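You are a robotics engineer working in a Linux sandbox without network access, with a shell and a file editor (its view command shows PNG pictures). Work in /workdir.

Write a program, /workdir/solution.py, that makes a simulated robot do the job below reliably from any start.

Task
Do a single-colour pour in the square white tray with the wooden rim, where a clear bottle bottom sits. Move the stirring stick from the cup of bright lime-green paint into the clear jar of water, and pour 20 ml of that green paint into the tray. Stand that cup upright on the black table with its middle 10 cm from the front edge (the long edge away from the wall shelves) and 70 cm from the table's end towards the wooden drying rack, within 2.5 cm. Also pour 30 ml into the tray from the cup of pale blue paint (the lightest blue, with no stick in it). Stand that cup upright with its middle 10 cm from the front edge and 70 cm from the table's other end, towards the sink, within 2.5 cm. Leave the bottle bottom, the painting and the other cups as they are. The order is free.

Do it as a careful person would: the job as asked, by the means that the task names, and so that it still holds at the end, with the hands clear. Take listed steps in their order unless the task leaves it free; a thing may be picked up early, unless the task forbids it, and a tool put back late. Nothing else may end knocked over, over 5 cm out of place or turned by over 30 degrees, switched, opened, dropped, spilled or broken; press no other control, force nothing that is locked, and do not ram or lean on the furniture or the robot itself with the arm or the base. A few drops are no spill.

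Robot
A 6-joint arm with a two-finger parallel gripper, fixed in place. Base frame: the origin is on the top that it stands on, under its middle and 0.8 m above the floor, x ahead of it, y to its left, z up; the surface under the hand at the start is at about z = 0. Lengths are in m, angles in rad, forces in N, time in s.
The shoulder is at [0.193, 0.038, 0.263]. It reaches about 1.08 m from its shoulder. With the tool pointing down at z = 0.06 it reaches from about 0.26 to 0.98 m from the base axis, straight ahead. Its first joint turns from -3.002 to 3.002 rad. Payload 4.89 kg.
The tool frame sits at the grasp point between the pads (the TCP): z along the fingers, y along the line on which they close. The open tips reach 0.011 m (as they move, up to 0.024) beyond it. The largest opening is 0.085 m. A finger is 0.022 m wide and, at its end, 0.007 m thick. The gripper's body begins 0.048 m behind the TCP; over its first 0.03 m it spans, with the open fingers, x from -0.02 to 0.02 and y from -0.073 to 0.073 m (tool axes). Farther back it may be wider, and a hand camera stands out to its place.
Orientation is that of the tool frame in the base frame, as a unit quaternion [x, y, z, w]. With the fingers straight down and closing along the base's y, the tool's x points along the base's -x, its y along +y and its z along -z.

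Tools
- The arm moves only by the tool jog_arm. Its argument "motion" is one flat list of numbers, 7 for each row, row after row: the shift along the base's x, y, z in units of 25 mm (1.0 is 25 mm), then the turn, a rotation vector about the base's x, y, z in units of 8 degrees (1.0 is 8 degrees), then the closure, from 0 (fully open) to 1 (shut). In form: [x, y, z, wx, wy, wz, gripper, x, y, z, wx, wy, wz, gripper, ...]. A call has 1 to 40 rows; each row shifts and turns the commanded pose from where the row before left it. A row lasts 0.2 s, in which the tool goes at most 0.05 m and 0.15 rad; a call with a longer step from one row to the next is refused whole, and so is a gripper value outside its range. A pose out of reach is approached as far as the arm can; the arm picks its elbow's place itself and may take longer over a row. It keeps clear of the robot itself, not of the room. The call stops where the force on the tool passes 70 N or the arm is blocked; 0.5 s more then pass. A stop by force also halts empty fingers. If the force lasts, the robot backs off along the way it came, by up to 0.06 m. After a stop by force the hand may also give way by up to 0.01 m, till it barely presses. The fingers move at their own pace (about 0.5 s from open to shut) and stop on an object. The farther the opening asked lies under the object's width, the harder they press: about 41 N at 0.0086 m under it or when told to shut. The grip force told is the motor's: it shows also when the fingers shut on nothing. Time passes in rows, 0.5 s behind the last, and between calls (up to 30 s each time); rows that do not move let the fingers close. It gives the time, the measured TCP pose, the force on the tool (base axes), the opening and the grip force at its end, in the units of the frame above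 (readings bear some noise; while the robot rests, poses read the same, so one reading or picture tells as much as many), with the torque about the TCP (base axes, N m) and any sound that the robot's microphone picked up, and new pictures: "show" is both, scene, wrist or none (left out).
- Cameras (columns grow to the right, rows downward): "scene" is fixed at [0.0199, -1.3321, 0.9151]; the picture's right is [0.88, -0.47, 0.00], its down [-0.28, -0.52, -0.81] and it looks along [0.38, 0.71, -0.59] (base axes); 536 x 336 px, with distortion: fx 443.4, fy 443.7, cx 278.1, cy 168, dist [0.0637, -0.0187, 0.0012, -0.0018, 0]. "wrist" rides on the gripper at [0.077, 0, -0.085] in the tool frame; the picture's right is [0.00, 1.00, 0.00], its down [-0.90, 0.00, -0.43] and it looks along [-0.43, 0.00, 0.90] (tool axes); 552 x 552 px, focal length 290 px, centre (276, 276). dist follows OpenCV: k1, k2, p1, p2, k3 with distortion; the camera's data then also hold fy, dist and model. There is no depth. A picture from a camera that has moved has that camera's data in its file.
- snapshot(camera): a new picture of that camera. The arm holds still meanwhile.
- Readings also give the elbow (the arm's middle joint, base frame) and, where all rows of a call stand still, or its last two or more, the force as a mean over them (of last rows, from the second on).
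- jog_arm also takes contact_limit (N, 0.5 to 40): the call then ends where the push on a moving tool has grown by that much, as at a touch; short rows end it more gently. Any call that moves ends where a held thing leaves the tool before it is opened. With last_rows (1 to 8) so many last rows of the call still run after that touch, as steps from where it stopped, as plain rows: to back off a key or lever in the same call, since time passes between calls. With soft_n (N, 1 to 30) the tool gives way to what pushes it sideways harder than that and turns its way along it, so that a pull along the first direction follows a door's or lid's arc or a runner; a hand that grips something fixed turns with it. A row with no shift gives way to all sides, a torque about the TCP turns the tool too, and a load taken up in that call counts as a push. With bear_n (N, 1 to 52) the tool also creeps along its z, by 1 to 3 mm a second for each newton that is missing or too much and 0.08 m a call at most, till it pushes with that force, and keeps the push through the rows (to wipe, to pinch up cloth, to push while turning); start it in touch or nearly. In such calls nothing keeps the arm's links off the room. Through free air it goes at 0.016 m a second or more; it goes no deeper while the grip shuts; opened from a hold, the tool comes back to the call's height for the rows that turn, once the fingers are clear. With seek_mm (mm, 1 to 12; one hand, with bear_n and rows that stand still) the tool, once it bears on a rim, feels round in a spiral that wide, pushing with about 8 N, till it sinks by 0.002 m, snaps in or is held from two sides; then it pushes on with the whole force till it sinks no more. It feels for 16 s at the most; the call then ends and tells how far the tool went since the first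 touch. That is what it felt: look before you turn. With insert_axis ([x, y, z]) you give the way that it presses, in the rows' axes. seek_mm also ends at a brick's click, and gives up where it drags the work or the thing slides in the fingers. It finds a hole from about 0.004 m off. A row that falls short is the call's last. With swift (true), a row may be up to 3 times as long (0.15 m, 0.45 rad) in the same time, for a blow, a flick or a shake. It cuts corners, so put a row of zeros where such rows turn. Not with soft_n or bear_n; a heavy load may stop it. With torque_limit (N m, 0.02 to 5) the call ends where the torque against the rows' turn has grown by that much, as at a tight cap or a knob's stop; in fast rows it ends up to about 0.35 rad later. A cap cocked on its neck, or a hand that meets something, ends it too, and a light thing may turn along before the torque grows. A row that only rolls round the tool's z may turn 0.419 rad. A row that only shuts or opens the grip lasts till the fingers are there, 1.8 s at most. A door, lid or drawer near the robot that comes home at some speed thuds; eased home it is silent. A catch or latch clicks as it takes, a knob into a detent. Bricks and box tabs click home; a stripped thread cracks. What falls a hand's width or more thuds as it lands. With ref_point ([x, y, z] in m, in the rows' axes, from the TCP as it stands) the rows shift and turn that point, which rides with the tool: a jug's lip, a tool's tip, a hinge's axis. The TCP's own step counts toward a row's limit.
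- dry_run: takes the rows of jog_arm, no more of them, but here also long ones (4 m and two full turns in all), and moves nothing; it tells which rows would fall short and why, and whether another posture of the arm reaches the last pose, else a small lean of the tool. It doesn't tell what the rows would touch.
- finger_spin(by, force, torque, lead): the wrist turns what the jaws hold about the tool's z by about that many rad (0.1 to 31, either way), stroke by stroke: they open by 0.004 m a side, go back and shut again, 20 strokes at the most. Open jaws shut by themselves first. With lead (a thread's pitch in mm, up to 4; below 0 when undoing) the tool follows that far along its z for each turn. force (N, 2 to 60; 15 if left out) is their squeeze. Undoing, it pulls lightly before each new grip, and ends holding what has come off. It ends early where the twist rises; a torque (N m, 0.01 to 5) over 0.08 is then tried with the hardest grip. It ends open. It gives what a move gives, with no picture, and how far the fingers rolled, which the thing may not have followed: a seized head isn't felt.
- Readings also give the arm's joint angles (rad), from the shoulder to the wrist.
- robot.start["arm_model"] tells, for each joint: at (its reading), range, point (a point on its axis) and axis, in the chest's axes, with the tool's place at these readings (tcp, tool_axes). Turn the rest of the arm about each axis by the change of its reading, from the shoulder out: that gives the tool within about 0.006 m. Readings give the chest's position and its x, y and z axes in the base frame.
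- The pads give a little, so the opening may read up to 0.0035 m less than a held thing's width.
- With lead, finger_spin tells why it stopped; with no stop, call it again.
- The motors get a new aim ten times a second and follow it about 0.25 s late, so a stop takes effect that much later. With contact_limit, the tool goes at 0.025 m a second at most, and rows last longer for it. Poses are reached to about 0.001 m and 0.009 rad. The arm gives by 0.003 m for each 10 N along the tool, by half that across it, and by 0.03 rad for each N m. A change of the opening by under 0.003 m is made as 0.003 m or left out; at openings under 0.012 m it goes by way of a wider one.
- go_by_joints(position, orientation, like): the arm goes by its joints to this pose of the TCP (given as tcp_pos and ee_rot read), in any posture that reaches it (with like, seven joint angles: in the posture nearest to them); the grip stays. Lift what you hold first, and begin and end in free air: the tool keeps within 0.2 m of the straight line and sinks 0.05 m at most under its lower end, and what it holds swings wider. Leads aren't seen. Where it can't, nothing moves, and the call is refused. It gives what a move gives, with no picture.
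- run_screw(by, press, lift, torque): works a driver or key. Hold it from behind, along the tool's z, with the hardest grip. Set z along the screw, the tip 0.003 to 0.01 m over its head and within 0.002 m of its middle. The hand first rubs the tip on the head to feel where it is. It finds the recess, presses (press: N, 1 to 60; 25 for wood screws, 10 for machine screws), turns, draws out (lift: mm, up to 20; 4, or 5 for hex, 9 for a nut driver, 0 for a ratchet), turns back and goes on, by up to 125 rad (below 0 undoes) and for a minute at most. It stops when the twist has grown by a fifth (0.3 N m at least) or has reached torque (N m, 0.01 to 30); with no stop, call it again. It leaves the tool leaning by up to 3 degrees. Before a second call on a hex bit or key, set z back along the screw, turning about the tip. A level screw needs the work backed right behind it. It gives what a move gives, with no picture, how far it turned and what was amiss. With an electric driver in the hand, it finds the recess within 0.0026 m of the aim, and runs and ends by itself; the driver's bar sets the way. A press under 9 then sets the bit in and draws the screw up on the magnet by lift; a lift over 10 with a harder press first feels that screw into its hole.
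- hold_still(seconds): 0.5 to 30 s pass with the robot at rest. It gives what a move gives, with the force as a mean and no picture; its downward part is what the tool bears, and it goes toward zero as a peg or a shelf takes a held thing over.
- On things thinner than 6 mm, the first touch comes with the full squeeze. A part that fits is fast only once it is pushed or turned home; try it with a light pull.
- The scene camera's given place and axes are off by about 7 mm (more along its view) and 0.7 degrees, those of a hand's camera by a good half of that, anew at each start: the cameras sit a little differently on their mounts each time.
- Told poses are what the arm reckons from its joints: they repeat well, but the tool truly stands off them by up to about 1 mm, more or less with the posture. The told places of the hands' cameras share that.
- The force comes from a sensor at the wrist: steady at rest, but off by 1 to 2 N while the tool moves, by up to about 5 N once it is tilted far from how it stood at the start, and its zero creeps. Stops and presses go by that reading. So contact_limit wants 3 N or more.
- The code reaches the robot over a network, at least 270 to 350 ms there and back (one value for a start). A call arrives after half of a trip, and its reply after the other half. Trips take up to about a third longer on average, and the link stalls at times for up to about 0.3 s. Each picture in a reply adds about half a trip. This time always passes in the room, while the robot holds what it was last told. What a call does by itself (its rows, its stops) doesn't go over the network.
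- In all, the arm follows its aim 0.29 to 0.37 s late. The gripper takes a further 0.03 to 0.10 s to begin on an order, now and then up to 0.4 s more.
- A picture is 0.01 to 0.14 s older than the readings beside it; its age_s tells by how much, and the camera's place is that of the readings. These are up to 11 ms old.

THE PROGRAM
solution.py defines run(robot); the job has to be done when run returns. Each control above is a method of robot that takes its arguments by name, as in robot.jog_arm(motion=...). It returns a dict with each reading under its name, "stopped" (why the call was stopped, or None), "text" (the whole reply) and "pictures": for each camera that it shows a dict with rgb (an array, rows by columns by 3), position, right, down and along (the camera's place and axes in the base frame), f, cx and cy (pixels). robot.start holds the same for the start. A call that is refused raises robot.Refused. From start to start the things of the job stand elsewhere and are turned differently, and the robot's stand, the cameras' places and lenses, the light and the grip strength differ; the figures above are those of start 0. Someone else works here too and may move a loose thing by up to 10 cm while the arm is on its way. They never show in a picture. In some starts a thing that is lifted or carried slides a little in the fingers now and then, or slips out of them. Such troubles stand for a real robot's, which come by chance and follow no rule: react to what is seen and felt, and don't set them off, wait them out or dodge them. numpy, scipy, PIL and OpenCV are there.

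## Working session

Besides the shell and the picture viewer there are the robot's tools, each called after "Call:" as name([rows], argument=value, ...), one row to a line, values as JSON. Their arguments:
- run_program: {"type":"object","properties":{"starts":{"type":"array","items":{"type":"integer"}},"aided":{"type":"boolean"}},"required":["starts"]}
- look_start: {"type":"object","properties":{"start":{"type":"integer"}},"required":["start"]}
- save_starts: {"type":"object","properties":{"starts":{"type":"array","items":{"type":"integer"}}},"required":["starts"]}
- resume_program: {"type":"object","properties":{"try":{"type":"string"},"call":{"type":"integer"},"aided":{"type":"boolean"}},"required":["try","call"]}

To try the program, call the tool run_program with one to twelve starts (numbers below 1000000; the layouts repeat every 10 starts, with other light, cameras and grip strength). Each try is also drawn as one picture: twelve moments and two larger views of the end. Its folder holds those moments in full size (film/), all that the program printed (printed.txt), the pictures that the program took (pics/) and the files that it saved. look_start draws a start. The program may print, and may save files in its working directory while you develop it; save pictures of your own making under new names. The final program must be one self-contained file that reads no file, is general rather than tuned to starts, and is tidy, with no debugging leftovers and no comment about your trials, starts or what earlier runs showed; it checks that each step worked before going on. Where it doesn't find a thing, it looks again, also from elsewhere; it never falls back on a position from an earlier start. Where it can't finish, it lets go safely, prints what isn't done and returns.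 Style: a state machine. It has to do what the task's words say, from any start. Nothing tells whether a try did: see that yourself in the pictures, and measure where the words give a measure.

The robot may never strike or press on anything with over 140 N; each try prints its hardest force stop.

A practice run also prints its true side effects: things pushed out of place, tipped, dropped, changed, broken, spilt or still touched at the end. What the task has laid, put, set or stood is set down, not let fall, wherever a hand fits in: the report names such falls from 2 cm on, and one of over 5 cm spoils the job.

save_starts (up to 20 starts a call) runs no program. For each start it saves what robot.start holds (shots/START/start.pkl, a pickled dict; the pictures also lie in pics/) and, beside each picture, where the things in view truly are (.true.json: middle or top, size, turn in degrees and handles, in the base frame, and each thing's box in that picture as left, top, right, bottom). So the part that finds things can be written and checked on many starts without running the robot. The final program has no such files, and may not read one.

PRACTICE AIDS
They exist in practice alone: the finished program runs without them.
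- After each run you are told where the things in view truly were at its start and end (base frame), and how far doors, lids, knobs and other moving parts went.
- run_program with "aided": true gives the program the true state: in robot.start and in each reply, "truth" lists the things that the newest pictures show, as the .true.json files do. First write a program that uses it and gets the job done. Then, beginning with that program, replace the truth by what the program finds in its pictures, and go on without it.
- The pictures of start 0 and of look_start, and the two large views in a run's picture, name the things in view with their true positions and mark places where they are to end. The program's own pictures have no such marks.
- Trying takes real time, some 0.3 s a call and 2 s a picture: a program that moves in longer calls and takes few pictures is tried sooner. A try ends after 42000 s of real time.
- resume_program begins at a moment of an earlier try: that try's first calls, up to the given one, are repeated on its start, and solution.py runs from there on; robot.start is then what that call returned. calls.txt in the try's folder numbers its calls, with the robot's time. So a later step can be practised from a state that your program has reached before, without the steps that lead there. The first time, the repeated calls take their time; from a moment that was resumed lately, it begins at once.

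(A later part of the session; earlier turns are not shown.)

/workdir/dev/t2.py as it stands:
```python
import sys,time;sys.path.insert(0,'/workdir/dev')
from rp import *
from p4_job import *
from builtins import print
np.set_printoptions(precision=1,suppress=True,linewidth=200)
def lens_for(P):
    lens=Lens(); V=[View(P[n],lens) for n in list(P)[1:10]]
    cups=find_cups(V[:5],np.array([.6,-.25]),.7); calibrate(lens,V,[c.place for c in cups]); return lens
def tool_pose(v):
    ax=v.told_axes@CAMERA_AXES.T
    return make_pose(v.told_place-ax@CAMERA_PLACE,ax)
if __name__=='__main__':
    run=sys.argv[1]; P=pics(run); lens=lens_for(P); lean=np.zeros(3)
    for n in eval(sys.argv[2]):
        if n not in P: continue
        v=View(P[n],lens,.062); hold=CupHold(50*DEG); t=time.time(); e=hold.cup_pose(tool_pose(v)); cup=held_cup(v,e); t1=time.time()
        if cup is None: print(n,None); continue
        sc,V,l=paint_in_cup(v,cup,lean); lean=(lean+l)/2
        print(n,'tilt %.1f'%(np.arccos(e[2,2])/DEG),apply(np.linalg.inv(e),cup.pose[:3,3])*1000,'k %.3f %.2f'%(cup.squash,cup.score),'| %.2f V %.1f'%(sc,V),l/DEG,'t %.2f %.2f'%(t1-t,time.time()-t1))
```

```bash
cd /workdir; cat dev/p1_core.py
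```

```text
"""Paint pour: stick into the jar, measured pours into the tray, cups to their places.

Lengths are in m, angles in rad and volumes in ml. Poses are 4 x 4 matrices in the base frame.
"""
from copy import copy
from dataclasses import dataclass

import cv2
import numpy as np
from scipy.ndimage import gaussian_filter1d, map_coordinates, maximum_filter
from scipy.optimize import brentq, least_squares
from scipy.spatial.transform import Rotation

import builtins  # dev
print = lambda *a, **k: builtins.print(*a, **k, file=open("log.txt", "a"))  # dev
DEG = np.pi / 180
UP = np.array([0.0, 0.0, 1.0])

# What the job asks for.
GREEN_ML, BLUE_ML = 20.0, 30.0
FROM_FRONT, FROM_END, PLACE_TOLERANCE = 0.10, 0.70, 0.025

# Sizes of the things.
CUP_HEIGHT, CUP_FOOT, CUP_INNER_FOOT, CUP_FLOOR = 0.080, 0.024, 0.0235, 0.002
RIM_INNER, RIM_MIDDLE, RIM_OUTER = 0.0335, 0.0345, 0.0355
JAR_RADIUS, JAR_HEIGHT, JAR_FLOOR = 0.042, 0.100, 0.004
STICK_LENGTH, STICK_WIDTH = 0.114, 0.010
TRAY_HALF, TRAY_INNER_HALF, TRAY_HEIGHT, TRAY_FLOOR = 0.110, 0.100, 0.022, 0.006
BOTTLE_RADIUS, BOTTLE_FOOT, BOTTLE_TOP = 0.050, 0.048, 0.052
PUDDLE_DEPTH = 0.0035
TABLE_LENGTH, TABLE_WIDTH = 1.9, 1.0

# The hand.
FULL_GAP = 0.085
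CAMERA_PLACE = np.array([0.077, 0.0, -0.085])
CAMERA_AXES = Rotation.from_euler("ZX", [90, -25.5], degrees=True).as_matrix()
TRAVEL_HEIGHT = 0.22


class Trouble(Exception):
    """A step did not work; the state machine decides what follows."""


# ---------------------------------------------------------------- geometry

def unit(v):
    v = np.asarray(v, float)
    return v / np.linalg.norm(v, axis=-1, keepdims=True)


def heading(angle):
    """Level unit vectors at these angles from the base's x."""
    angle = np.asarray(angle, float)
    return np.stack([np.cos(angle), np.sin(angle), np.zeros_like(angle)], -1)


def leaning(side, lean):
    """Unit vectors that lean from the upright by these angles towards these headings."""
    lean = np.asarray(lean, float)[..., None]
    return heading(side) * np.sin(lean) + UP * np.cos(lean)


def azimuth(v):
    return np.arctan2(v[..., 1], v[..., 0])


def wrap(angle):
    return (angle + np.pi) % (2 * np.pi) - np.pi


def at_height(point, z):
    return np.array([point[0], point[1], z])


def flat_distance(a, b):
    return float(np.hypot(a[0] - b[0], a[1] - b[1]))


def turn(rotation_vector):
    return Rotation.from_rotvec(rotation_vector).as_matrix()


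def turn_between(a, b):
    """The rotation vector that takes pose a's axes to pose b's."""
    return Rotation.from_matrix(b[:3, :3] @ a[:3, :3].T).as_rotvec()


def axis_turns(axis, angles):
    return turn(np.multiply.outer(angles, np.eye(3)[axis]))


def make_pose(position, axes):
    pose = np.eye(4)
    pose[:3, :3], pose[:3, 3] = axes, position
    return pose


def shifted(pose, offset):
    return make_pose(pose[:3, 3] + offset, pose[:3, :3])


def turned_about(pose, point, rotation_vector):
    spin = turn(rotation_vector)
    return make_pose(point + spin @ (pose[:3, 3] - point), spin @ pose[:3, :3])


def apply(pose, points):
    return np.asarray(points) @ pose[:3, :3].T + pose[:3, 3]


def tool_axes(yaw, pitch):
    """Fingers point along yaw and down by pitch, close level, and the camera is on top."""
    z = heading(yaw) * np.cos(pitch) - UP * np.sin(pitch)
    x = heading(yaw) * np.sin(pitch) + UP * np.cos(pitch)
    return np.column_stack([x, np.cross(z, x), z])


def straight(a, b, step=0.02, step_turn=0.08):
    """Poses from a to b on a straight line, both ends included."""
    shift, spin = b[:3, 3] - a[:3, 3], turn_between(a, b)
    count = int(np.ceil(max(np.linalg.norm(shift) / step, np.linalg.norm(spin) / step_turn, 1)))
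    return [make_pose(a[:3, 3] + t * shift, turn(t * spin) @ a[:3, :3])
            for t in np.linspace(0, 1, count + 1)]


def timed_rows(path, step, step_turn):
    """One pose for each row of motion along a path, easing in and out."""
    legs = list(zip(path, path[1:]))
    spins = [turn_between(a, b) for a, b in legs]
    spans = [max(np.linalg.norm(b[:3, 3] - a[:3, 3]) / step, np.linalg.norm(spin) / step_turn, 1e-6)
             for (a, b), spin in zip(legs, spins)]
    marks = np.concatenate([[0], np.cumsum(spans)])
    for count in range(1, 10000):
        rows = np.arange(count)
        pace = np.minimum(1, np.minimum(rows + 1, count - rows) / 3)
        if pace.sum() >= marks[-1]:
            break
    poses = []
    for mark in np.cumsum(pace) * marks[-1] / pace.sum():
        i = min(np.searchsorted(marks, mark) - 1, len(legs) - 1)
        (a, b), t = legs[i], (mark - marks[i]) / spans[i]
        poses.append(make_pose(a[:3, 3] + t * (b[:3, 3] - a[:3, 3]), turn(t * spins[i]) @ a[:3, :3]))
    return poses


# ---------------------------------------------------------------- the arm's shape

def tip_reach(gap):
    """How far the fingertips stand beyond the TCP at this opening."""
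    return float(np.interp(gap, [0, 0.025, 0.045, 0.065, FULL_GAP], [0.024, 0.0235, 0.0215, 0.017, 0.011]))


def hand_spheres(gap):
    """The fingers, their links, the gripper's body and the camera as (x, y, z, radius) in tool axes."""
    tip, half = tip_reach(gap), gap / 2
    spheres = [(0, 0, -0.068, 0.020), (0, 0, -0.105, 0.042), (0, 0, -0.14, 0.042),
               (0.082, 0, -0.096, 0.036), (0.05, 0, -0.125, 0.025)]
    for side in (-1, 1):
        for x in (-0.0075, 0, 0.0075):
            spheres += [(x, side * (half + 0.0035), tip - back, 0.0042) for back in (0.0035, 0.012, 0.022)]
            spheres.append((x, side * (half + 0.007), tip - 0.034, 0.008))
        spheres += [(0, side * (half + 0.011), tip - 0.055, 0.017),
                    (0, side * (half + 0.011), tip - 0.078, 0.022),
                    (0, side * 0.03, -0.09, 0.025)]
    return np.array(spheres)


class Kinematics:
    """Closed-form kinematics of the six joints, with the elbow up and the wrist unflipped."""

    TOOL_DOWN = np.diag([-1.0, 1.0, -1.0])
    FIRST_JOINT_LIMIT = 1.7

    def __init__(self, start):
        model = start["arm_model"]
        self.used = [i for i, axis in enumerate(model["axis"]) if np.any(axis)]
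        points = np.array(model["point"])[self.used]
        side = np.array(model["axis"][self.used[1]])
        links = np.diff(points, axis=0)
        in_plane = np.linalg.norm(links - np.outer(links @ side, side), axis=1)
        self.origin = points[0] + start["chest position"]
        self.upper, self.fore = in_plane[1], in_plane[2]
        self.shoulder_offset = links[0] @ side
        self.offset = (points[4] - points[0]) @ side
        flange = np.array(model["tcp"]) - points[4]
        self.tool = flange @ model["axis"][self.used[5]]
        self.wrist = np.sqrt(flange @ flange - self.tool ** 2)
        limits = np.array(model["range"])[self.used]
        self.low, self.high = limits[:, 0] + 0.05, limits[:, 1] - 0.05
        self.low[0], self.high[0] = -self.FIRST_JOINT_LIMIT, self.FIRST_JOINT_LIMIT
        self.low[2], self.low[4] = 0.25, 0.35
        self.high[4] = np.pi - 0.35

    def _links(self, q):
        """The elbow, the three wrist points and the poses for rows of joint angles."""
        out, side = heading(q[:, 0]), heading(q[:, 0] + np.pi / 2)

        def lean(angle):
            return out * np.sin(angle)[:, None] + UP * np.cos(angle)[:, None]

        bend = q[:, 1] + q[:, 2] - q[:, 3]
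        elbow = self.origin + self.upper * lean(q[:, 1])
        first = elbow + self.fore * lean(q[:, 1] + q[:, 2])
        second = first + self.offset * side
        third = second + self.wrist * lean(bend + np.pi / 2)
        poses = np.tile(np.eye(4), (len(q), 1, 1))
        poses[:, :3, :3] = (axis_turns(2, q[:, 0]) @ axis_turns(1, bend) @ axis_turns(0, np.pi / 2 - q[:, 4])
                            @ self.TOOL_DOWN @ axis_turns(2, q[:, 5]))
        poses[:, :3, 3] = third + self.tool * poses[:, :3, 2]
        return elbow, first, second, third, poses

    def poses(self, q):
        return self._links(np.atleast_2d(q))[-1]

    def joints(self, poses):
        """Joint angles for each pose; rows that are out of reach or range are NaN."""
        poses = np.reshape(poses, (-1, 4, 4))
        axes = poses[:, :3, :3]
        centre = poses[:, :3, 3] - self.tool * axes[:, :, 2] - self.origin
        with np.errstate(invalid="ignore"):
            radius = np.maximum(np.hypot(centre[:, 0], centre[:, 1]), self.offset)
            q0 = azimuth(centre) - np.arcsin(self.offset / radius)
            local = axis_turns(2, -q0) @ axes
            q4 = np.arccos(np.clip(local[:, 1, 2], -1, 1))
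            bend = np.arctan2(-local[:, 0, 2], -local[:, 2, 2])
            unrolled = axis_turns(1, bend) @ axis_turns(0, np.pi / 2 - q4) @ self.TOOL_DOWN
            roll = unrolled.transpose(0, 2, 1) @ local
            q5 = np.arctan2(roll[:, 1, 0], roll[:, 0, 0])
            x = np.sum(centre * heading(q0), 1) - self.wrist * np.cos(bend)
            z = centre[:, 2] + self.wrist * np.sin(bend)
            q2 = np.arccos((x * x + z * z - self.upper ** 2 - self.fore ** 2) / (2 * self.upper * self.fore))
            q1 = np.arctan2(x, z) - np.arctan2(self.fore * np.sin(q2), self.upper + self.fore * np.cos(q2))
            q3 = (q1 + q2 - bend - self.low[3]) % (2 * np.pi) + self.low[3]
            q = np.column_stack([q0, q1, q2, q3, q4, q5])
            q[~np.all((q >= self.low) & (q <= self.high), 1)] = np.nan
        return q

    def reaches(self, poses):
        return not np.isnan(self.joints(poses)).any()

    def spheres(self, q):
        """The arm's links as spheres: (centres, radii) of the wrist, and of the long links."""
        elbow, first, second, third, poses = self._links(q)
        side, along = heading(q[:, 0] + np.pi / 2), poses[:, :3, 2]
        across = (third - second) / self.wrist
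        wrist = [first - 0.02 * side, first + 0.06 * side, second - 0.02 * across, second + 0.04 * across,
                 third - 0.02 * along, third + 0.03 * along, third + 0.075 * along]
        shoulder = self.origin + self.shoulder_offset * side
        upper_end = elbow + self.shoulder_offset * side
        long = [elbow + t * (first - elbow) for t in np.linspace(0, 0.9, 8)]
        long += [shoulder + t * (upper_end - shoulder) for t in np.linspace(0, 1, 7)]
        return ((np.stack(wrist, 1), np.full(len(wrist), 0.048)),
                (np.stack(long, 1), np.array([0.06, 0.05] + [0.045] * 6 + [0.065] * 7)))


@dataclass
class Table:
    """The table top: its front corner at the rack's end, the way to the sink's end, and its length."""
    corner: np.ndarray
    along: np.ndarray
    length: float

    @property
    def inward(self):
        return np.cross(UP, self.along)

    def depth(self, points):
        """How far these points lie behind the front edge."""
        return (points - self.corner) @ self.inward

    def point(self, from_rack_end, from_front):
        return self.corner + from_rack_end * self.along + from_front * self.inward


class Room:
    """What the arm must keep off: upright cylinders for the things, and zones for all else."""

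    CLUTTER_HEIGHT = 0.035      # the painting, the tray and other flat things
    ARM_FLOOR = 0.10            # the arm's links stay above this anywhere
    BACK_STRIP = 0.72           # bottles and shelves stand beyond this distance from the front edge
    STAND = (0.0, 0.0, 0.24, 0.34)

    def __init__(self, kinematics, cylinders=(), table=None):
        self.kinematics, self.table = kinematics, table
        self.cylinders = np.array([self.STAND, *cylinders], float)

    def _gaps(self, centres, radii, floor):
        x, y, radius, top = self.cylinders.T
        beside = np.hypot(centres[..., 0, None] - x, centres[..., 1, None] - y) - radius
        above = centres[..., 2, None] - top
        outside = np.hypot(np.maximum(beside, 0), np.maximum(above, 0))
        gaps = (outside + np.minimum(np.maximum(beside, above), 0)).min(-1)
        gaps = np.minimum(gaps, centres[..., 2] - floor)
        if self.table is not None:
            gaps = np.minimum(gaps, self.BACK_STRIP - self.table.depth(centres))
        return (gaps - radii).min()

    def clearance(self, path, tool, floor=CLUTTER_HEIGHT):
        """The least gap along a path for the arm and these tool spheres; -1 if it can't be followed."""
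        path = np.reshape(path, (-1, 4, 4))
        q = self.kinematics.joints(path)
        if np.isnan(q).any() or (len(q) > 1 and np.abs(np.diff(q, axis=0)).max() > 0.6):
            return -1.0
        centres = np.einsum("nij,mj->nmi", path[:, :3, :3], tool[:, :3]) + path[:, None, :3, 3]
        wrist, (long, long_radii) = self.kinematics.spheres(q)
        to_arm = np.linalg.norm(centres[:, :, None] - long[:, None], axis=-1) - tool[:, 3, None] - long_radii
        return float(min(self._gaps(centres, tool[:, 3], floor), self._gaps(*wrist, self.ARM_FLOOR),
                         self._gaps(long[:, :8], long_radii[:8], self.ARM_FLOOR), to_arm.min() - 0.02))


# ---------------------------------------------------------------- moving

class Arm:
    """Sends paths to the robot and keeps track of the pose that it was told to take."""

    def __init__(self, robot):
        self.robot, self.reading = robot, robot.start
        self.kinematics = Kinematics(robot.start)
        self.aim, self.asked_gap = self.pose, FULL_GAP

    @property
    def pose(self):
        return make_pose(self.reading["tcp_pos"], Rotation.from_quat(self.reading["ee_rot"]).as_matrix())

    @property
    def joints(self):
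        return np.array(self.reading["joint angles"])[self.kinematics.used]

    @property
    def gap(self):
        return self.reading["finger_gap"]

    @property
    def squeeze(self):
        return self.reading["grasp_force"]

    def jog(self, poses, **options):
        """One row to each pose. Returns why the robot stopped early, or None."""
        closure = np.interp(self.asked_gap, [0, 0.025, 0.042, 0.060, 0.068, FULL_GAP], [1, 0.7, 0.5, 0.3, 0.2, 0])
        for first in range(0, len(poses), 40):
            motion = []
            for pose in poses[first:first + 40]:
                motion += [*(pose[:3, 3] - self.aim[:3, 3]) / 0.025,
                           *turn_between(self.aim, pose) / (8 * DEG), closure]
                self.aim = pose
            try:
                self.reading = self.robot.jog_arm(motion=[float(x) for x in motion], **options)
            except self.robot.Refused as refusal:
                self.aim = self.pose
                raise Trouble(f"a move was refused: {refusal}") from refusal
            miss, miss_turn = self.pose[:3, 3] - self.aim[:3, 3], turn_between(self.aim, self.pose)
            if self.reading["stopped"] or np.linalg.norm(miss) > 0.008 or np.linalg.norm(miss_turn) > 0.05:
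                self.aim = self.pose
                return self.reading["stopped"] or "the arm fell short"
            self.aim = make_pose(self.aim[:3, 3] + 0.2 * miss, turn(0.2 * miss_turn) @ self.aim[:3, :3])
        return None

    def follow(self, path, step=0.04, step_turn=0.12):
        stopped = self.jog(timed_rows([self.aim, *path], step, step_turn))
        if stopped:
            raise Trouble(f"a move ended early: {stopped}")

    def touch(self, pose, force):
        """Creeps towards a pose till the push grows by this force; tells whether it did."""
        return self.jog(timed_rows([self.aim, pose], 0.0015, 0.02), contact_limit=force) is not None

    def rise(self, height):
        """Goes up till the TCP is this high, drawing in towards the base where the reach requires it."""
        way, inward = max(0.0, height - self.aim[2, 3]), -heading(azimuth(self.aim[:3, 3]))
        goals = [shifted(self.aim, way * (UP + share * inward)) for share in (0, 0.25, 0.5, 1)]
        self.follow([next(filter(self.kinematics.reaches, goals), goals[-1])], step=0.015)

    def set_gap(self, gap):
        self.asked_gap = gap
        self.jog([self.aim])

    def wait(self, seconds):
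        self.reading = self.robot.hold_still(seconds=seconds)

    def route(self, goal, room, tool, margin=0.015):
        """A clear path to a pose through joint space, by way of higher poses if need be, or None."""
        here = self.aim
        if not self.kinematics.reaches(here):
            here = self.kinematics.poses(np.clip(self.joints, self.kinematics.low + 0.02, self.kinematics.high - 0.02))[0]
        for height in (0.0, TRAVEL_HEIGHT, TRAVEL_HEIGHT + 0.12):
            start, end = (shifted(p, UP * max(0, height - p[2, 3])) for p in (here, goal))
            q = self.kinematics.joints([start, end])
            if np.isnan(q).any():
                continue
            swing = list(self.kinematics.poses(np.linspace(q[0], q[1], 2 + int(np.abs(q[1] - q[0]).max() / 0.04))))
            rise, fall = straight(here, start), straight(end, goal)
            if room.clearance(swing, tool) >= margin and room.clearance(fall, tool) >= 0 and self.kinematics.reaches(rise):
                return rise + swing + fall
        return None

    def level_route(self, start, goal, room, tool, margin=0.008):
        """A clear path round the base on which the tool turns about the upright alone, or None."""
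        twist = turn_between(start, goal)[2]
        a, b = start[:3, 3], goal[:3, 3]
        t = np.linspace(0, 1, 50)
        for detour in (0, 0.12, 0.25, 0.4, -0.12):
            radius = (1 - t) * np.hypot(*a[:2]) + t * np.hypot(*b[:2]) - detour * np.minimum(1, 2 * np.sin(np.pi * t))
            points = (radius[:, None] * heading((1 - t) * azimuth(a) + t * azimuth(b))
                      + np.outer((1 - t) * a[2] + t * b[2], UP))
            for angle in (twist, twist - np.copysign(2 * np.pi, twist)):
                path = [make_pose(point, spin @ start[:3, :3]) for point, spin in zip(points, axis_turns(2, t * angle))]
                if room.clearance(path[2:], tool) >= margin:
                    return path + [goal]
        return None

    def viewpoint(self, place, target, room, tool, roll_from=None):
        """The easiest tool pose that has the camera at this place and the target above the fingers."""
        sight = unit(target - place)
        level = unit(np.cross(sight, UP + [1e-3, 0, 0]))
        upright = np.column_stack([level, np.cross(sight, level), sight])
        poses = []
        for roll in np.arange(0, 360, 15) * DEG:
            axes = upright @ turn([0, 0, roll]) @ turn([-12 * DEG, 0, 0]) @ CAMERA_AXES.T
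            poses.append(make_pose(place - axes @ CAMERA_PLACE, axes))
        q = self.kinematics.joints(poses)
        wanted = self.joints if roll_from is None else np.append(self.joints[:5], roll_from)
        effort = np.nan_to_num(np.abs(q - wanted) @ [1, 1, 1, 1, 1, 0.7], nan=np.inf)
        for i in np.argsort(effort)[:np.isfinite(effort).sum()]:
            if room.clearance([poses[i]], tool) >= 0.025:
                return poses[i]
        return None
```

```bash
cd /workdir; cat dev/p3_scene.py; cat dev/pourdata.py dev/sumlog.py dev/tail_dump.py
```

```text
from p2_vision import *  # dev


# ---------------------------------------------------------------- what is known of the scene

class Scene:
    """The things on the table, and the looks by which they are found and followed."""

    def __init__(self, arm):
        self.arm, self.lens = arm, Lens()
        self.cups, self.jar, self.tray, self.table = [], None, None, None
        self.overviews = []

    def room(self, without=None):
        if self.table is None:
            return Room(self.arm.kinematics, [(0, 0, 3, 0.18)])
        cylinders = [(*self.tray.place[:2], BOTTLE_RADIUS, BOTTLE_TOP)]
        if self.jar is not None and without is not self.jar:
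            cylinders.append((*self.jar[:2], JAR_RADIUS + 0.004, STICK_LENGTH + 0.006))
        for cup in self.cups:
            if cup is without:
                continue
            known = cup.stick or cup.bare
            cylinders.append((*cup.place[:2], *((RIM_OUTER, CUP_HEIGHT) if known else (0.05, STICK_LENGTH))))
            if cup.stick:
                cylinders.append((*cup.stick.top[:2], 0.008, cup.stick.top[2] + 0.002))
        return Room(self.arm.kinematics, cylinders, self.table)

    def snap(self):
        return View(self.arm.robot.snapshot(camera="wrist")["pictures"]["wrist"], self.lens, self.arm.gap)

    def look(self, place, target, roll_from=None, load=()):
        """A view from this place, or None if the camera can't get there; load is what the fingers hold, as spheres."""
        room, tool = self.room(), np.array([*hand_spheres(self.arm.gap), *load])
        pose = self.arm.viewpoint(place, target, room, tool, roll_from)
        path = pose is not None and self.arm.route(pose, room, tool)
        if not path:
            return None
        self.arm.follow(path)
        return self.snap()

    def look_round(self, point, count, height=0.27, first=0, load=()):
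        """Views of a point from several sides."""
        sides, views = np.roll([75, -75, 180, 120, -120, 150, -150, 0], -first) * DEG, []
        for distance in (height / 3, height / 1.5):
            for side in sides:
                if len(views) < count:
                    place = at_height(point, height) + distance * heading(azimuth(point) + side)
                    views += filter(None, [self.look(place, at_height(point, CUP_HEIGHT), load=load)])
        if not views:
            raise Trouble("the camera can't get near")
        return views

    # The survey.

    def survey(self):
        """Finds the tray, the table's sides and the cups, with more and more views till all have shown."""
        camera = self.arm.robot.start["pictures"]["scene"]
        centre = azimuth(camera["position"] - camera["along"] * camera["position"][2] / camera["along"][2])
        middle, reach = 0.6 * heading(centre), 0.75
        for fan in ((28, 0, -28), (-56, 14, 56), (84, -14, -84)):
            for side in np.array(fan) * DEG:
                out, height, ahead = (0.42, 0.62, 0.58) if abs(side) > 20 * DEG else (0.62, 0.58, 0.8)
                self.overviews += filter(None, [self.look(out * heading(centre + side) + height * UP,
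                                                          ahead * heading(centre + 0.8 * side),
                                                          np.clip(1.5 * side, -0.7, 0.7))])
            self._settle_lens(self.overviews, middle, reach)
            self.tray = find_tray(self.overviews, middle, reach)
            front = self.tray and Outline(self.overviews).front_edge(self.tray, self._on_table())
            if front:
                break
        else:
            raise Trouble("the tray or the table's front edge was not found")
        for attempt in range(3):
            self._look_at_ends(front, attempt)
            self._settle_lens(self.overviews, middle, reach)
            if self.measure_table():
                self.cups = [cup for cup in self.cups if self.in_work_area(cup.place)]
                return
        raise Trouble("the table's ends were not found")

    def _on_table(self):
        return [np.zeros(3), self.tray.place]

    def _settle_lens(self, views, middle, reach):
        cups = find_cups(views, middle, reach)
        if cups:
            calibrate(self.lens, views, [cup.place for cup in cups])
        self.cups = find_cups(views, middle, reach)

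    def _look_at_ends(self, front, attempt):
        """Looks both ways along the table, with the camera over the stretch that is known to be table."""
        angle, offset = front
        line = (offset - (0.5, 0.35, 0.42)[attempt] * TABLE_WIDTH) * heading(angle)
        towards_tray = heading(angle + np.pi / 2) * np.sign(self.tray.place @ heading(angle + np.pi / 2))
        stations = [place for along in np.arange(0.1, 0.8, 0.05)
                    if 0.38 < np.linalg.norm(place := line + along * towards_tray) < 0.75]
        for way, places in ((-1, stations), (1, stations[::-1])):
            for place in places:
                view = self.look(place + (0.6 + 0.05 * attempt) * UP, place + way * (0.45 + 0.3 * attempt) * towards_tray)
                if view:
                    self.overviews.append(view)
                    break

    def measure_table(self):
        outline = Outline(self.overviews)
        front = outline.front_edge(self.tray, self._on_table())
        table = front and outline.table(front, self._on_table())
        self.table = table or self.table
        return bool(table)

    def in_work_area(self, place):
        along = (place - self.table.corner) @ self.table.along
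        return 0 < self.table.depth(place) < Room.BACK_STRIP and 0 < along < self.table.length

    def sweep(self, attempt, load=()):
        """Views from half height over the whole work area, for things that the survey has missed."""
        views = []
        for along in np.arange(0.2, self.table.length - 0.1, 0.3):
            target = self.table.point(along, 0.35)
            if 0.3 < np.linalg.norm(target) < 1.15:
                side = azimuth(target) + np.pi + (0.7, -0.7, 0)[attempt % 3]
                views += filter(None, [self.look(target + 0.15 * heading(side) + 0.48 * UP, target, load=load)])
        self.note_cups(views, self.table.point(self.table.length / 2, 0.35), self.table.length / 2)
        return views

    # Single things.

    def note_cups(self, views, middle, half):
        """Brings the list of cups up to date with these views; returns those that they show."""
        found = [cup for cup in find_cups(views, middle, half) if self.in_work_area(cup.place)
                 and (self.jar is None or flat_distance(cup.place, self.jar) > 0.04)]
        missing = [known for known in self.cups
                   if all(flat_distance(known.place, cup.place) > 0.03 for cup in found)]
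        seen = []
        for cup in found:
            same = ([known for known in self.cups if flat_distance(known.place, cup.place) <= 0.03]
                    or sorted((known for known in missing if colour_distance(known, cup) < 1
                               and flat_distance(known.place, cup.place) < 0.25),
                              key=lambda known: colour_distance(known, cup)))
            if same:
                known = same[0]
                missing = [other for other in missing if other is not known]
                known.place, known.hue, known.saturation, known.whiteness = (
                    cup.place, cup.hue, cup.saturation, cup.whiteness)
            else:
                known = cup
                self.cups.append(cup)
            known.stick = stick_in_cup(views, known.place)
            seen.append(known)
        return seen

    def inspect(self, cup):
        """Finds a cup anew from close by, wherever it has been moved; returns the views."""
        for attempt in range(4):
            aim, close = cup.place, attempt % 2 == 0
            views = self.look_round(aim, 2, 0.27 if close else 0.42, first=attempt)
            if cup in self.note_cups(views, aim, 0.15 if close else 0.3) and close:
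                if flat_distance(aim, cup.place) > 0.04:
                    views = self.look_round(cup.place, 2)
                    self.note_cups(views, cup.place, 0.15)
                cup.bare = cup.stick is None
                return views
        self.cups.remove(cup)
        raise Trouble("a cup is no longer where it stood")

    def find_cup(self, choose):
        """The cup that this rule picks from all cups, once a close look has borne the choice out."""
        for attempt in range(4):
            cup = choose(self.cups)
            if cup is None:
                self.sweep(attempt)
                continue
            views = self.inspect(cup)
            if choose(self.cups) is cup:
                return cup, views
        raise Trouble("the cup was not found")

    def jar_near(self, views, place, half, least=0.45):
        jars = find_jars(views, place, half, self.cups)
        return jars[0][1] if jars and jars[0][0] > least else None

    def find_jar(self, load=()):
        """Looks closely at the likeliest places till one holds the jar; returns the views."""
        middle, views = self.table.point(self.table.length / 2, 0.35), self.overviews
        places = [] if self.jar is None else [self.jar]
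        for attempt in range(3):
            places += [place for _, place in find_jars(views, middle, self.table.length / 2, self.cups, 0.004)
                       if self.in_work_area(place) and 0.25 < np.linalg.norm(place) < 1.15][:3]
            for place in places:
                close = self.look_round(place, 2, 0.38 if len(load) else 0.27, attempt, load)
                jar = self.jar_near(close, place, 0.14)
                if jar is not None:
                    self.jar = jar
                    self.cups = [cup for cup in self.cups if flat_distance(cup.place, jar) > 0.05]
                    return close
            places, views = [], self.sweep(attempt, load)
        raise Trouble("the jar was not found")


def colour_distance(a, b):
    return np.hypot((a.hue - b.hue) / 15, (a.saturation - b.saturation) / 0.2)


def lime_green(cups):
    return max((cup for cup in cups if 75 < cup.hue < 135 and cup.saturation > 0.5),
               key=lambda cup: cup.saturation, default=None)


def pale_blue(cups):
    return min((cup for cup in cups if 183 < cup.hue < 228 and 0.2 < cup.saturation < 0.65 and not cup.stick),
               key=lambda cup: cup.saturation, default=None)
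# collects, per pour, the pictures with lens, tray, landing, cup hue -> pickle cache
import sys;sys.path.insert(0,'/workdir/dev')
from t2 import *
import re,pickle,os
def load(run):
    d=glob.glob(f'/workdir/runs/{run}')[0]; t=open(d+'/log.txt').read(); P=pics(run)
    f=d+'/lens.pkl'
    if os.path.exists(f): lens=Lens(); lens.error=pickle.load(open(f,'rb'))
    else:
        m=re.search(r'lens \[(.*?)\]',t); lens=Lens(); lens.error=np.array(m[1].split(),float)/1000
    tilt={}
    for n,p in P.items():
        v=View(p,lens,.062); pose=tool_pose(v); c=CupHold(50*DEG).cup_pose(pose); tilt[n]=(np.arccos(c[2,2])/DEG,pose[2,3],abs(pose[2,1]))
    out=[];new='] aim_cup' in t; parts=t.split('] aim_cup\n' if new else '] pour\n'); ns=[n for n in P if n>40]
    for k in range(1,len(parts)):
        before=''.join(parts[:k]); part=re.split(r'\] (?:stand_cup|recover)',parts[k])[0]
        a,b,c=re.findall(r'tray Tray\(place=array\(\[ *([-\d.]+) *, *([-\d.]+) *,.*?yaw=np.float64\(([-\d.]+)',before)[-1]
        tray=Tray(np.array([float(a),float(b),0]),float(c))
        hue=Cup(None,*map(float,re.findall(r'  cup Cup.*?hue=([\d.]+), saturation=([\d.]+)',before)[-1]),0)
        L=re.search(r'  pour \[ *([-\d.]+) +([-\d.]+)',part); L=np.array([float(L[1]),float(L[2]),0])
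        rows=re.findall(r'area ([\d.]+) level ([\d.]+) score ([\d.]+).*?rim ([\d.]+)(?: +([\d.]+) tilt ([\d.]+))?',part)
        if new: rows=[(a,(re.findall(r'level ([\d.]+)',b) or ['nan'])[0],0,0,(re.findall(r'([\d.]+) tilt',b) or [''])[0]) for a,b in re.findall(r'area ([\d.]+) rim(.*)',part)]
        first=next(n for n in ns if tilt[n][1]<.16 and 38<tilt[n][0]<52 and tilt[n][2]<.03)
        i=ns.index(first); sel=ns[i:i+len(rows)]; ns=ns[i+len(rows)+1:]
        out.append(dict(run=run,k=k-1,lens=lens,tray=tray,hue=hue,landing=L,ns=sel,P=[P[n] for n in sel],tilt=[tilt[n][0] for n in sel],
             area=[float(r[0]) for r in rows],level=[float(r[1]) for r in rows],score=[float(r[2]) for r in rows],time=[float(r[4] or 'nan') for r in rows]))
    return out
def puddle_of(d): return Puddle(apply(np.linalg.inv(d['tray'].frame),d['landing']))
def view_of(d,i):
    v=View(d['P'][i],d['lens'],.062); pose=tool_pose(v); v.hide(CupHold(50*DEG).outline(pose)); return v
if __name__=='__main__':
    for d in load(sys.argv[1]):
        print(d['k'],' '.join('%d:%.0f:%.0f'%x for x in zip(range(999),d['tilt'],d['area'])))
import sys,glob,re,numpy as np
def pours(f):
    t=open(f).read(); out=[]
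    for part in t.split('] aim_cup\n')[1:]:
        part=re.split(r'\] (?:stand_cup|recover)',part)[0]
        rows=[tuple(map(float,m)) for m in re.findall(r'area ([\d.]+) rim .*? ([\d.]+) tilt ([\d.]+) poured ([-\d.]+)',part)]
        out.append((part,np.array(rows),np.array(re.findall(r'area ([\d.]+) rim',part),float)))
    return out
if __name__=='__main__':
  for f in sorted(glob.glob(f'/workdir/runs/{sys.argv[1]}_start*/log.txt'),key=lambda f:int(re.findall(r'start(\d+)',f)[0])):
    for k,(part,r,a) in enumerate(pours(f)):
        if not len(r): continue
        th=re.search(r'thin (\w+) scatter ([\d.]+) full ([\d.]+)',part); sk=re.search(r'\] (-?[\d.e-]+) \[',part)
        on=r[r[:,0]>3]
        print(re.findall(r'start(\d+)',f)[0].rjust(3),k,'dir %4.0f'%float(sk[1]),th and '%5s sc %.1f V0 %.1f'%(th[1],*map(float,th.groups()[1:])),'onset %.1f'%(on[0,2] if len(on) else 0),'| stop %.1f area %.0f p %.1f'%tuple(r[-1,[2,0,3]]),'| after',a[-4:].round(),re.findall(r'  poured (\[.*\])',part))
        if len(sys.argv)>2: print('      ',' '.join('%.0f:%.0f'%(x[2],x[0]) for x in on))


MODE = "REST"
WHICH = "pale blue"


class Calib(Job):
    def find_tray(self):
        if MODE == "ALL":
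            self.portion.measured_out = True
            return self.stand_cup
        return Job.find_tray(self)

    def stand_cup(self):
        p = self.portion
        if p.measured_out and not getattr(p, "dumped", False) and p.name in WHICH:
            p.dumped = True
            arm, hold, scene = self.arm, self.hold, self.scene
            self.check_cup_held()
            room, tool = scene.room(p.cup), hold.spheres()
            raised = (CARRY_HEIGHT - POUR_HEIGHT) * UP

            def spots():
                for u, d in ((0.65, 0.5), (0.68, 0.46), (0.6, 0.52), (0.6, 0.09), (0.55, 0.09), (0.7, 0.09), (1.18, 0.09), (1.28, 0.09)):
                    landing = scene.table.point(u, d)
                    if flat_distance(landing, scene.tray.place) < 0.19 or any(flat_distance(landing, c.place) < 0.09 for c in scene.cups if c is not p.cup):
                        continue
                    for yaw in np.arange(0, 360, 10) * DEG:
                        path = [shifted(hold.tilted(landing, yaw, t), 0.02 * UP) for t in np.linspace(0, 112 * DEG, 24)]
                        if room.clearance([shifted(path[0], raised), *path], tool, 0.005) > 0.004:
                            yield (landing, yaw), shifted(path[0], raised)
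            landing, yaw = self.carry(spots())
            sw = lambda a, b, st: arm.follow([shifted(hold.tilted(landing, yaw, t * DEG), 0.02 * UP) for t in np.linspace(a, b, 20)], 0.012, st)
            sw(0, 55, 0.08)
            sw(55, 112, 0.015)
            arm.wait(25)
            scene.snap()
            sw(112, 0, 0.08)
            arm.follow([shifted(arm.aim, raised)], step=0.02)
        return Job.stand_cup(self)

    def choose_chore(self):
        if MODE == "ALL":
            for chore, p in self.portions.items():
                if p.name not in WHICH:
                    chore.done = True
            self.moving_stick.done |= "green" not in WHICH
        return Job.choose_chore(self)

    def review(self):
        self.reviewing.done = True
        return self.choose_chore


def run(robot):
    Calib(robot).run()
    builtins.print(*[l[:70] for l in open('log.txt') if ': ' in l][-5:])
```

```bash
cd /workdir; python dev/sumlog.py 020; python dev/sumlog.py 021; sed -n 325,331p dev/p2_vision.py
```

```text
  1 0 dir -180 False sc 2.8 V0 38.0 onset 73.2 | stop 78.3 area 51 p 18.0 | after [57. 60. 60. 60.] ['[19.9 20.9 20.9 21.1]']
  1 1 dir -150  True sc 0.8 V0 51.1 onset 66.0 | stop 74.6 area 62 p 29.3 | after [61. 61. 62. 62.] ['[27.2 25.9 24.7 24.6]', '[27.6 27.6 25.8 24.5]']
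  2 0 dir -180 False sc 3.3 V0 30.0 onset 80.4 | stop 83.0 area 52 p 18.3 | after [54. 57. 57. 57.] ['[19.  19.9 20.1 19.9]']
  2 1 dir -150 False sc 3.7 V0 37.9 onset 73.2 | stop 81.7 area 80 p 28.2 | after [84. 86. 86. 87.] ['[29.4 30.2 30.2 30.5]']
  3 0 dir -180 False sc 2.7 V0 29.2 onset 79.2 | stop 81.5 area 48 p 16.7 | after [54. 53. 54. 54.] ['[18.9 18.6 18.9 18.9]']
  3 1 dir -150 False sc 4.5 V0 35.4 onset 74.4 | stop 83.8 area 81 p 28.5 | after [83. 85. 87. 87.] ['[29.2 29.9 30.5 30.4]']
  4 0 dir -180 False sc 4.0 V0 37.0 onset 78.0 | stop 80.5 area 50 p 17.6 | after [54. 55. 55. 55.] ['[18.7 19.3 19.3 19.3]']
  4 1 dir -165 False sc 2.8 V0 40.9 onset 73.2 | stop 81.5 area 79 p 27.7 | after [82. 85. 85. 85.] ['[28.7 29.7 29.7 29.7]']
  5 0 dir -180 False sc 3.1 V0 33.0 onset 78.0 | stop 81.5 area 52 p 18.1 | after [56. 58. 61. 61.] ['[19.4 20.3 21.3 21.5]']
  5 1 dir -150 False sc 3.6 V0 41.0 onset 74.4 | stop 83.0 area 80 p 28.2 | after [82. 83. 85. 85.] ['[28.8 29.2 29.7 29.7]']
  6 0 dir -180 False sc 4.4 V0 34.8 onset 76.8 | stop 80.7 area 53 p 18.5 | after [56. 60. 60. 61.] ['[19.5 21.1 21.1 21.4]']
  6 1 dir -150 False sc 3.5 V0 41.0 onset 73.2 | stop 82.6 area 80 p 28.0 | after [83. 86. 86. 86.] ['[28.9 30.1 30.1 30.1]']
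  7 0 dir -180 False sc 2.5 V0 36.1 onset 78.0 | stop 79.7 area 53 p 18.5 | after [56. 61. 62. 64.] ['[19.7 21.2 21.6 22.2]']
  7 1 dir -150  True sc 1.2 V0 50.7 onset 67.2 | stop 75.6 area 51 p 29.9 | after [52. 52. 52. 52.] ['[26.9 24.  23.7 23.3]', '[25.8 25.8 25.5 25.4]', '[26.4 26.4 26.4 26.3]']
  8 0 dir -180 False sc 3.8 V0 36.1 onset 72.0 | stop 77.0 area 52 p 18.1 | after [56. 57. 57. 58.] ['[19.7 20.1 20.1 20.2]']
  8 1 dir -165 False sc 3.6 V0 36.9 onset 73.2 | stop 83.1 area 76 p 26.6 | after [80. 82. 83. 83.] ['[28.  28.8 29.2 29.2]']
  9 0 dir -180 False sc 8.4 V0 32.9 onset 73.2 | stop 77.2 area 51 p 17.9 | after [56. 57. 59. 59.] ['[19.7 20.1 20.5 20.5]']
  9 1 dir -180 False sc 3.8 V0 38.8 onset 74.4 | stop 83.1 area 80 p 28.1 | after [82. 84. 85. 85.] ['[28.6 29.5 29.6 29.7]']
 11 0 dir -180 False sc 3.2 V0 40.2 onset 73.2 | stop 77.2 area 51 p 17.9 | after [56. 59. 59. 59.] ['[19.7 20.5 20.5 20.5]']
 11 1 dir -150 False sc 3.2 V0 39.7 onset 72.0 | stop 80.9 area 80 p 28.1 | after [84. 86. 86. 85.] ['[29.3 30.  30.  30. ]']
 12 0 dir -180 False sc 2.8 V0 39.2 onset 73.2 | stop 78.1 area 51 p 17.9 | after [54. 59. 59. 59.] ['[19.  20.5 20.5 20.5]']
 12 1 dir -150 False sc 4.1 V0 38.8 onset 74.4 | stop 82.9 area 80 p 27.9 | after [60. 59. 85. 86.] ['[26.2 21.2 29.8 29.9]']
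 13 0 dir -180 False sc 3.3 V0 40.2 onset 73.2 | stop 77.2 area 50 p 17.6 | after [55. 59. 59. 59.] ['[19.3 20.7 20.7 20.7]']
 13 1 dir -150 False sc 2.4 V0 37.1 onset 73.2 | stop 81.9 area 80 p 28.2 | after [83. 86. 86. 86.] ['[29.2 29.9 29.9 29.9]']
  1 0 dir -180 False sc 2.5 V0 38.1 onset 73.2 | stop 78.4 area 58 p 20.3 | after [66. 67. 68. 68.] ['[23.1 23.4 23.7 23.7]']
  1 1 dir -150  True sc 1.2 V0 51.9 onset 66.0 | stop 73.9 area 67 p 27.8 | after [68. 64. 66. 66.] ['[26.6 24.9 23.  24.8]', '[26.2 26.2 25.2 26.2]']
  2 0 dir -180 False sc 2.8 V0 29.2 onset 81.6 | stop 82.5 area 48 p 16.7 | after [57. 58. 58. 59.] ['[19.9 20.3 20.3 20.5]']
  2 1 dir -150 False sc 3.1 V0 38.8 onset 73.2 | stop 83.8 area 79 p 27.6 | after [85. 87. 87. 87.] ['[29.7 30.6 30.6 30.6]']
  3 0 dir -180 False sc 2.1 V0 28.5 onset 79.2 | stop 84.8 area 50 p 17.7 | after [56. 56. 56. 56.] ['[19.5 19.5 19.5 19.7]']
  3 1 dir -150 False sc 4.9 V0 37.2 onset 73.2 | stop 84.3 area 82 p 28.6 | after [85. 86. 87. 87.] ['[29.7 30.2 30.3 30.3]']
  4 0 dir -180 False sc 4.3 V0 36.3 onset 75.6 | stop 75.6 area 47 p 16.5 | after [53. 53. 54. 54.] ['[18.5 18.6 18.8 18.8]']
  4 1 dir -165 False sc 3.4 V0 41.5 onset 69.6 | stop 81.4 area 80 p 28.1 | after [83. 86. 86. 85.] ['[29.  29.9 29.9 29.9]']
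  5 0 dir -180 False sc 3.1 V0 34.6 onset 75.6 | stop 81.8 area 53 p 18.5 | after [57. 59. 59. 59.] ['[20.1 20.7 20.7 20.8]']
  5 1 dir -150 False sc 3.3 V0 41.2 onset 70.8 | stop 79.5 area 79 p 27.8 | after [83. 85. 85. 85.] ['[29.1 29.8 29.8 29.8]']
  6 0 dir -180 False sc 2.5 V0 36.3 onset 74.4 | stop 80.7 area 52 p 18.2 | after [56. 60. 62. 62.] ['[19.5 20.9 21.5 21.5]']
  6 1 dir -150 False sc 3.0 V0 38.9 onset 74.4 | stop 83.1 area 82 p 28.7 | after [86. 86. 86. 86.] ['[30.3 30.3 30.3 30.3]']
  7 0 dir -180 False sc 3.8 V0 37.1 onset 73.2 | stop 79.2 area 53 p 18.6 | after [57. 59. 59. 59.] ['[20.1 20.8 20.8 20.8]']
  7 1 dir -150  True sc 1.7 V0 51.0 onset 64.8 | stop 75.7 area 51 p 29.7 | after [51. 51. 51. 51.] ['[27.6 22.  21.9 20.5]', '[24.  24.  22.9 22.6]', '[24.8 25.3 24.8 24.1]', '[27.9 25.7 25.4 25.4]', '[25.4 25.8 25.4 24.8]', '[25.3 27.  25.9 25.9]']
  8 0 dir -180 False sc 4.1 V0 40.6 onset 74.4 | stop 77.0 area 50 p 17.3 | after [56. 59. 59. 59.] ['[19.5 20.5 20.7 20.7]']
  8 1 dir -150 False sc 4.6 V0 38.2 onset 73.2 | stop 83.1 area 79 p 27.7 | after [82. 84. 84. 84.] ['[28.8 29.3 29.3 29.3]']
 14 0 dir -180 False sc 2.8 V0 30.7 onset 80.4 | stop 83.9 area 54 p 19.0 | after [58. 64. 62. 62.] ['[20.3 22.2 21.5 21.5]']
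 14 1 dir -165 False sc 3.7 V0 44.0 onset 75.6 | stop 85.3 area 82 p 28.6 | after [85. 86. 88. 89.] ['[29.7 30.1 30.8 31.2]']
 15 0 dir -180 False sc 3.3 V0 34.0 onset 78.0 | stop 80.3 area 53 p 18.5 | after [58. 62. 65. 65.] ['[20.3 21.5 22.6 22.6]']
 15 1 dir -150  True sc 1.8 V0 50.5 onset 66.0 | stop 74.7 area 42 p 28.4 | after [42. 42. 42. 42.] ['[27.8 27.8 25.6 24.7]']

def paint_in_cup(view, cup, lean):
    """The volume in a tilted cup by its paint's shoreline, and the cup's lean in the fingers, sought near this one."""
    edges, best = Edges(view, 0.8), (-1, 0.0, lean)
    for trial in lean + np.column_stack(combinations(np.arange(-1.5, 1.6, 0.5), np.arange(-3, 3.1, 0.5), 0)) * DEG:
        pose = turned_about(cup.pose, apply(cup.pose, CUP_HEIGHT * UP), cup.pose[:3, :3] @ trial)
        up = pose[2, :3]
```

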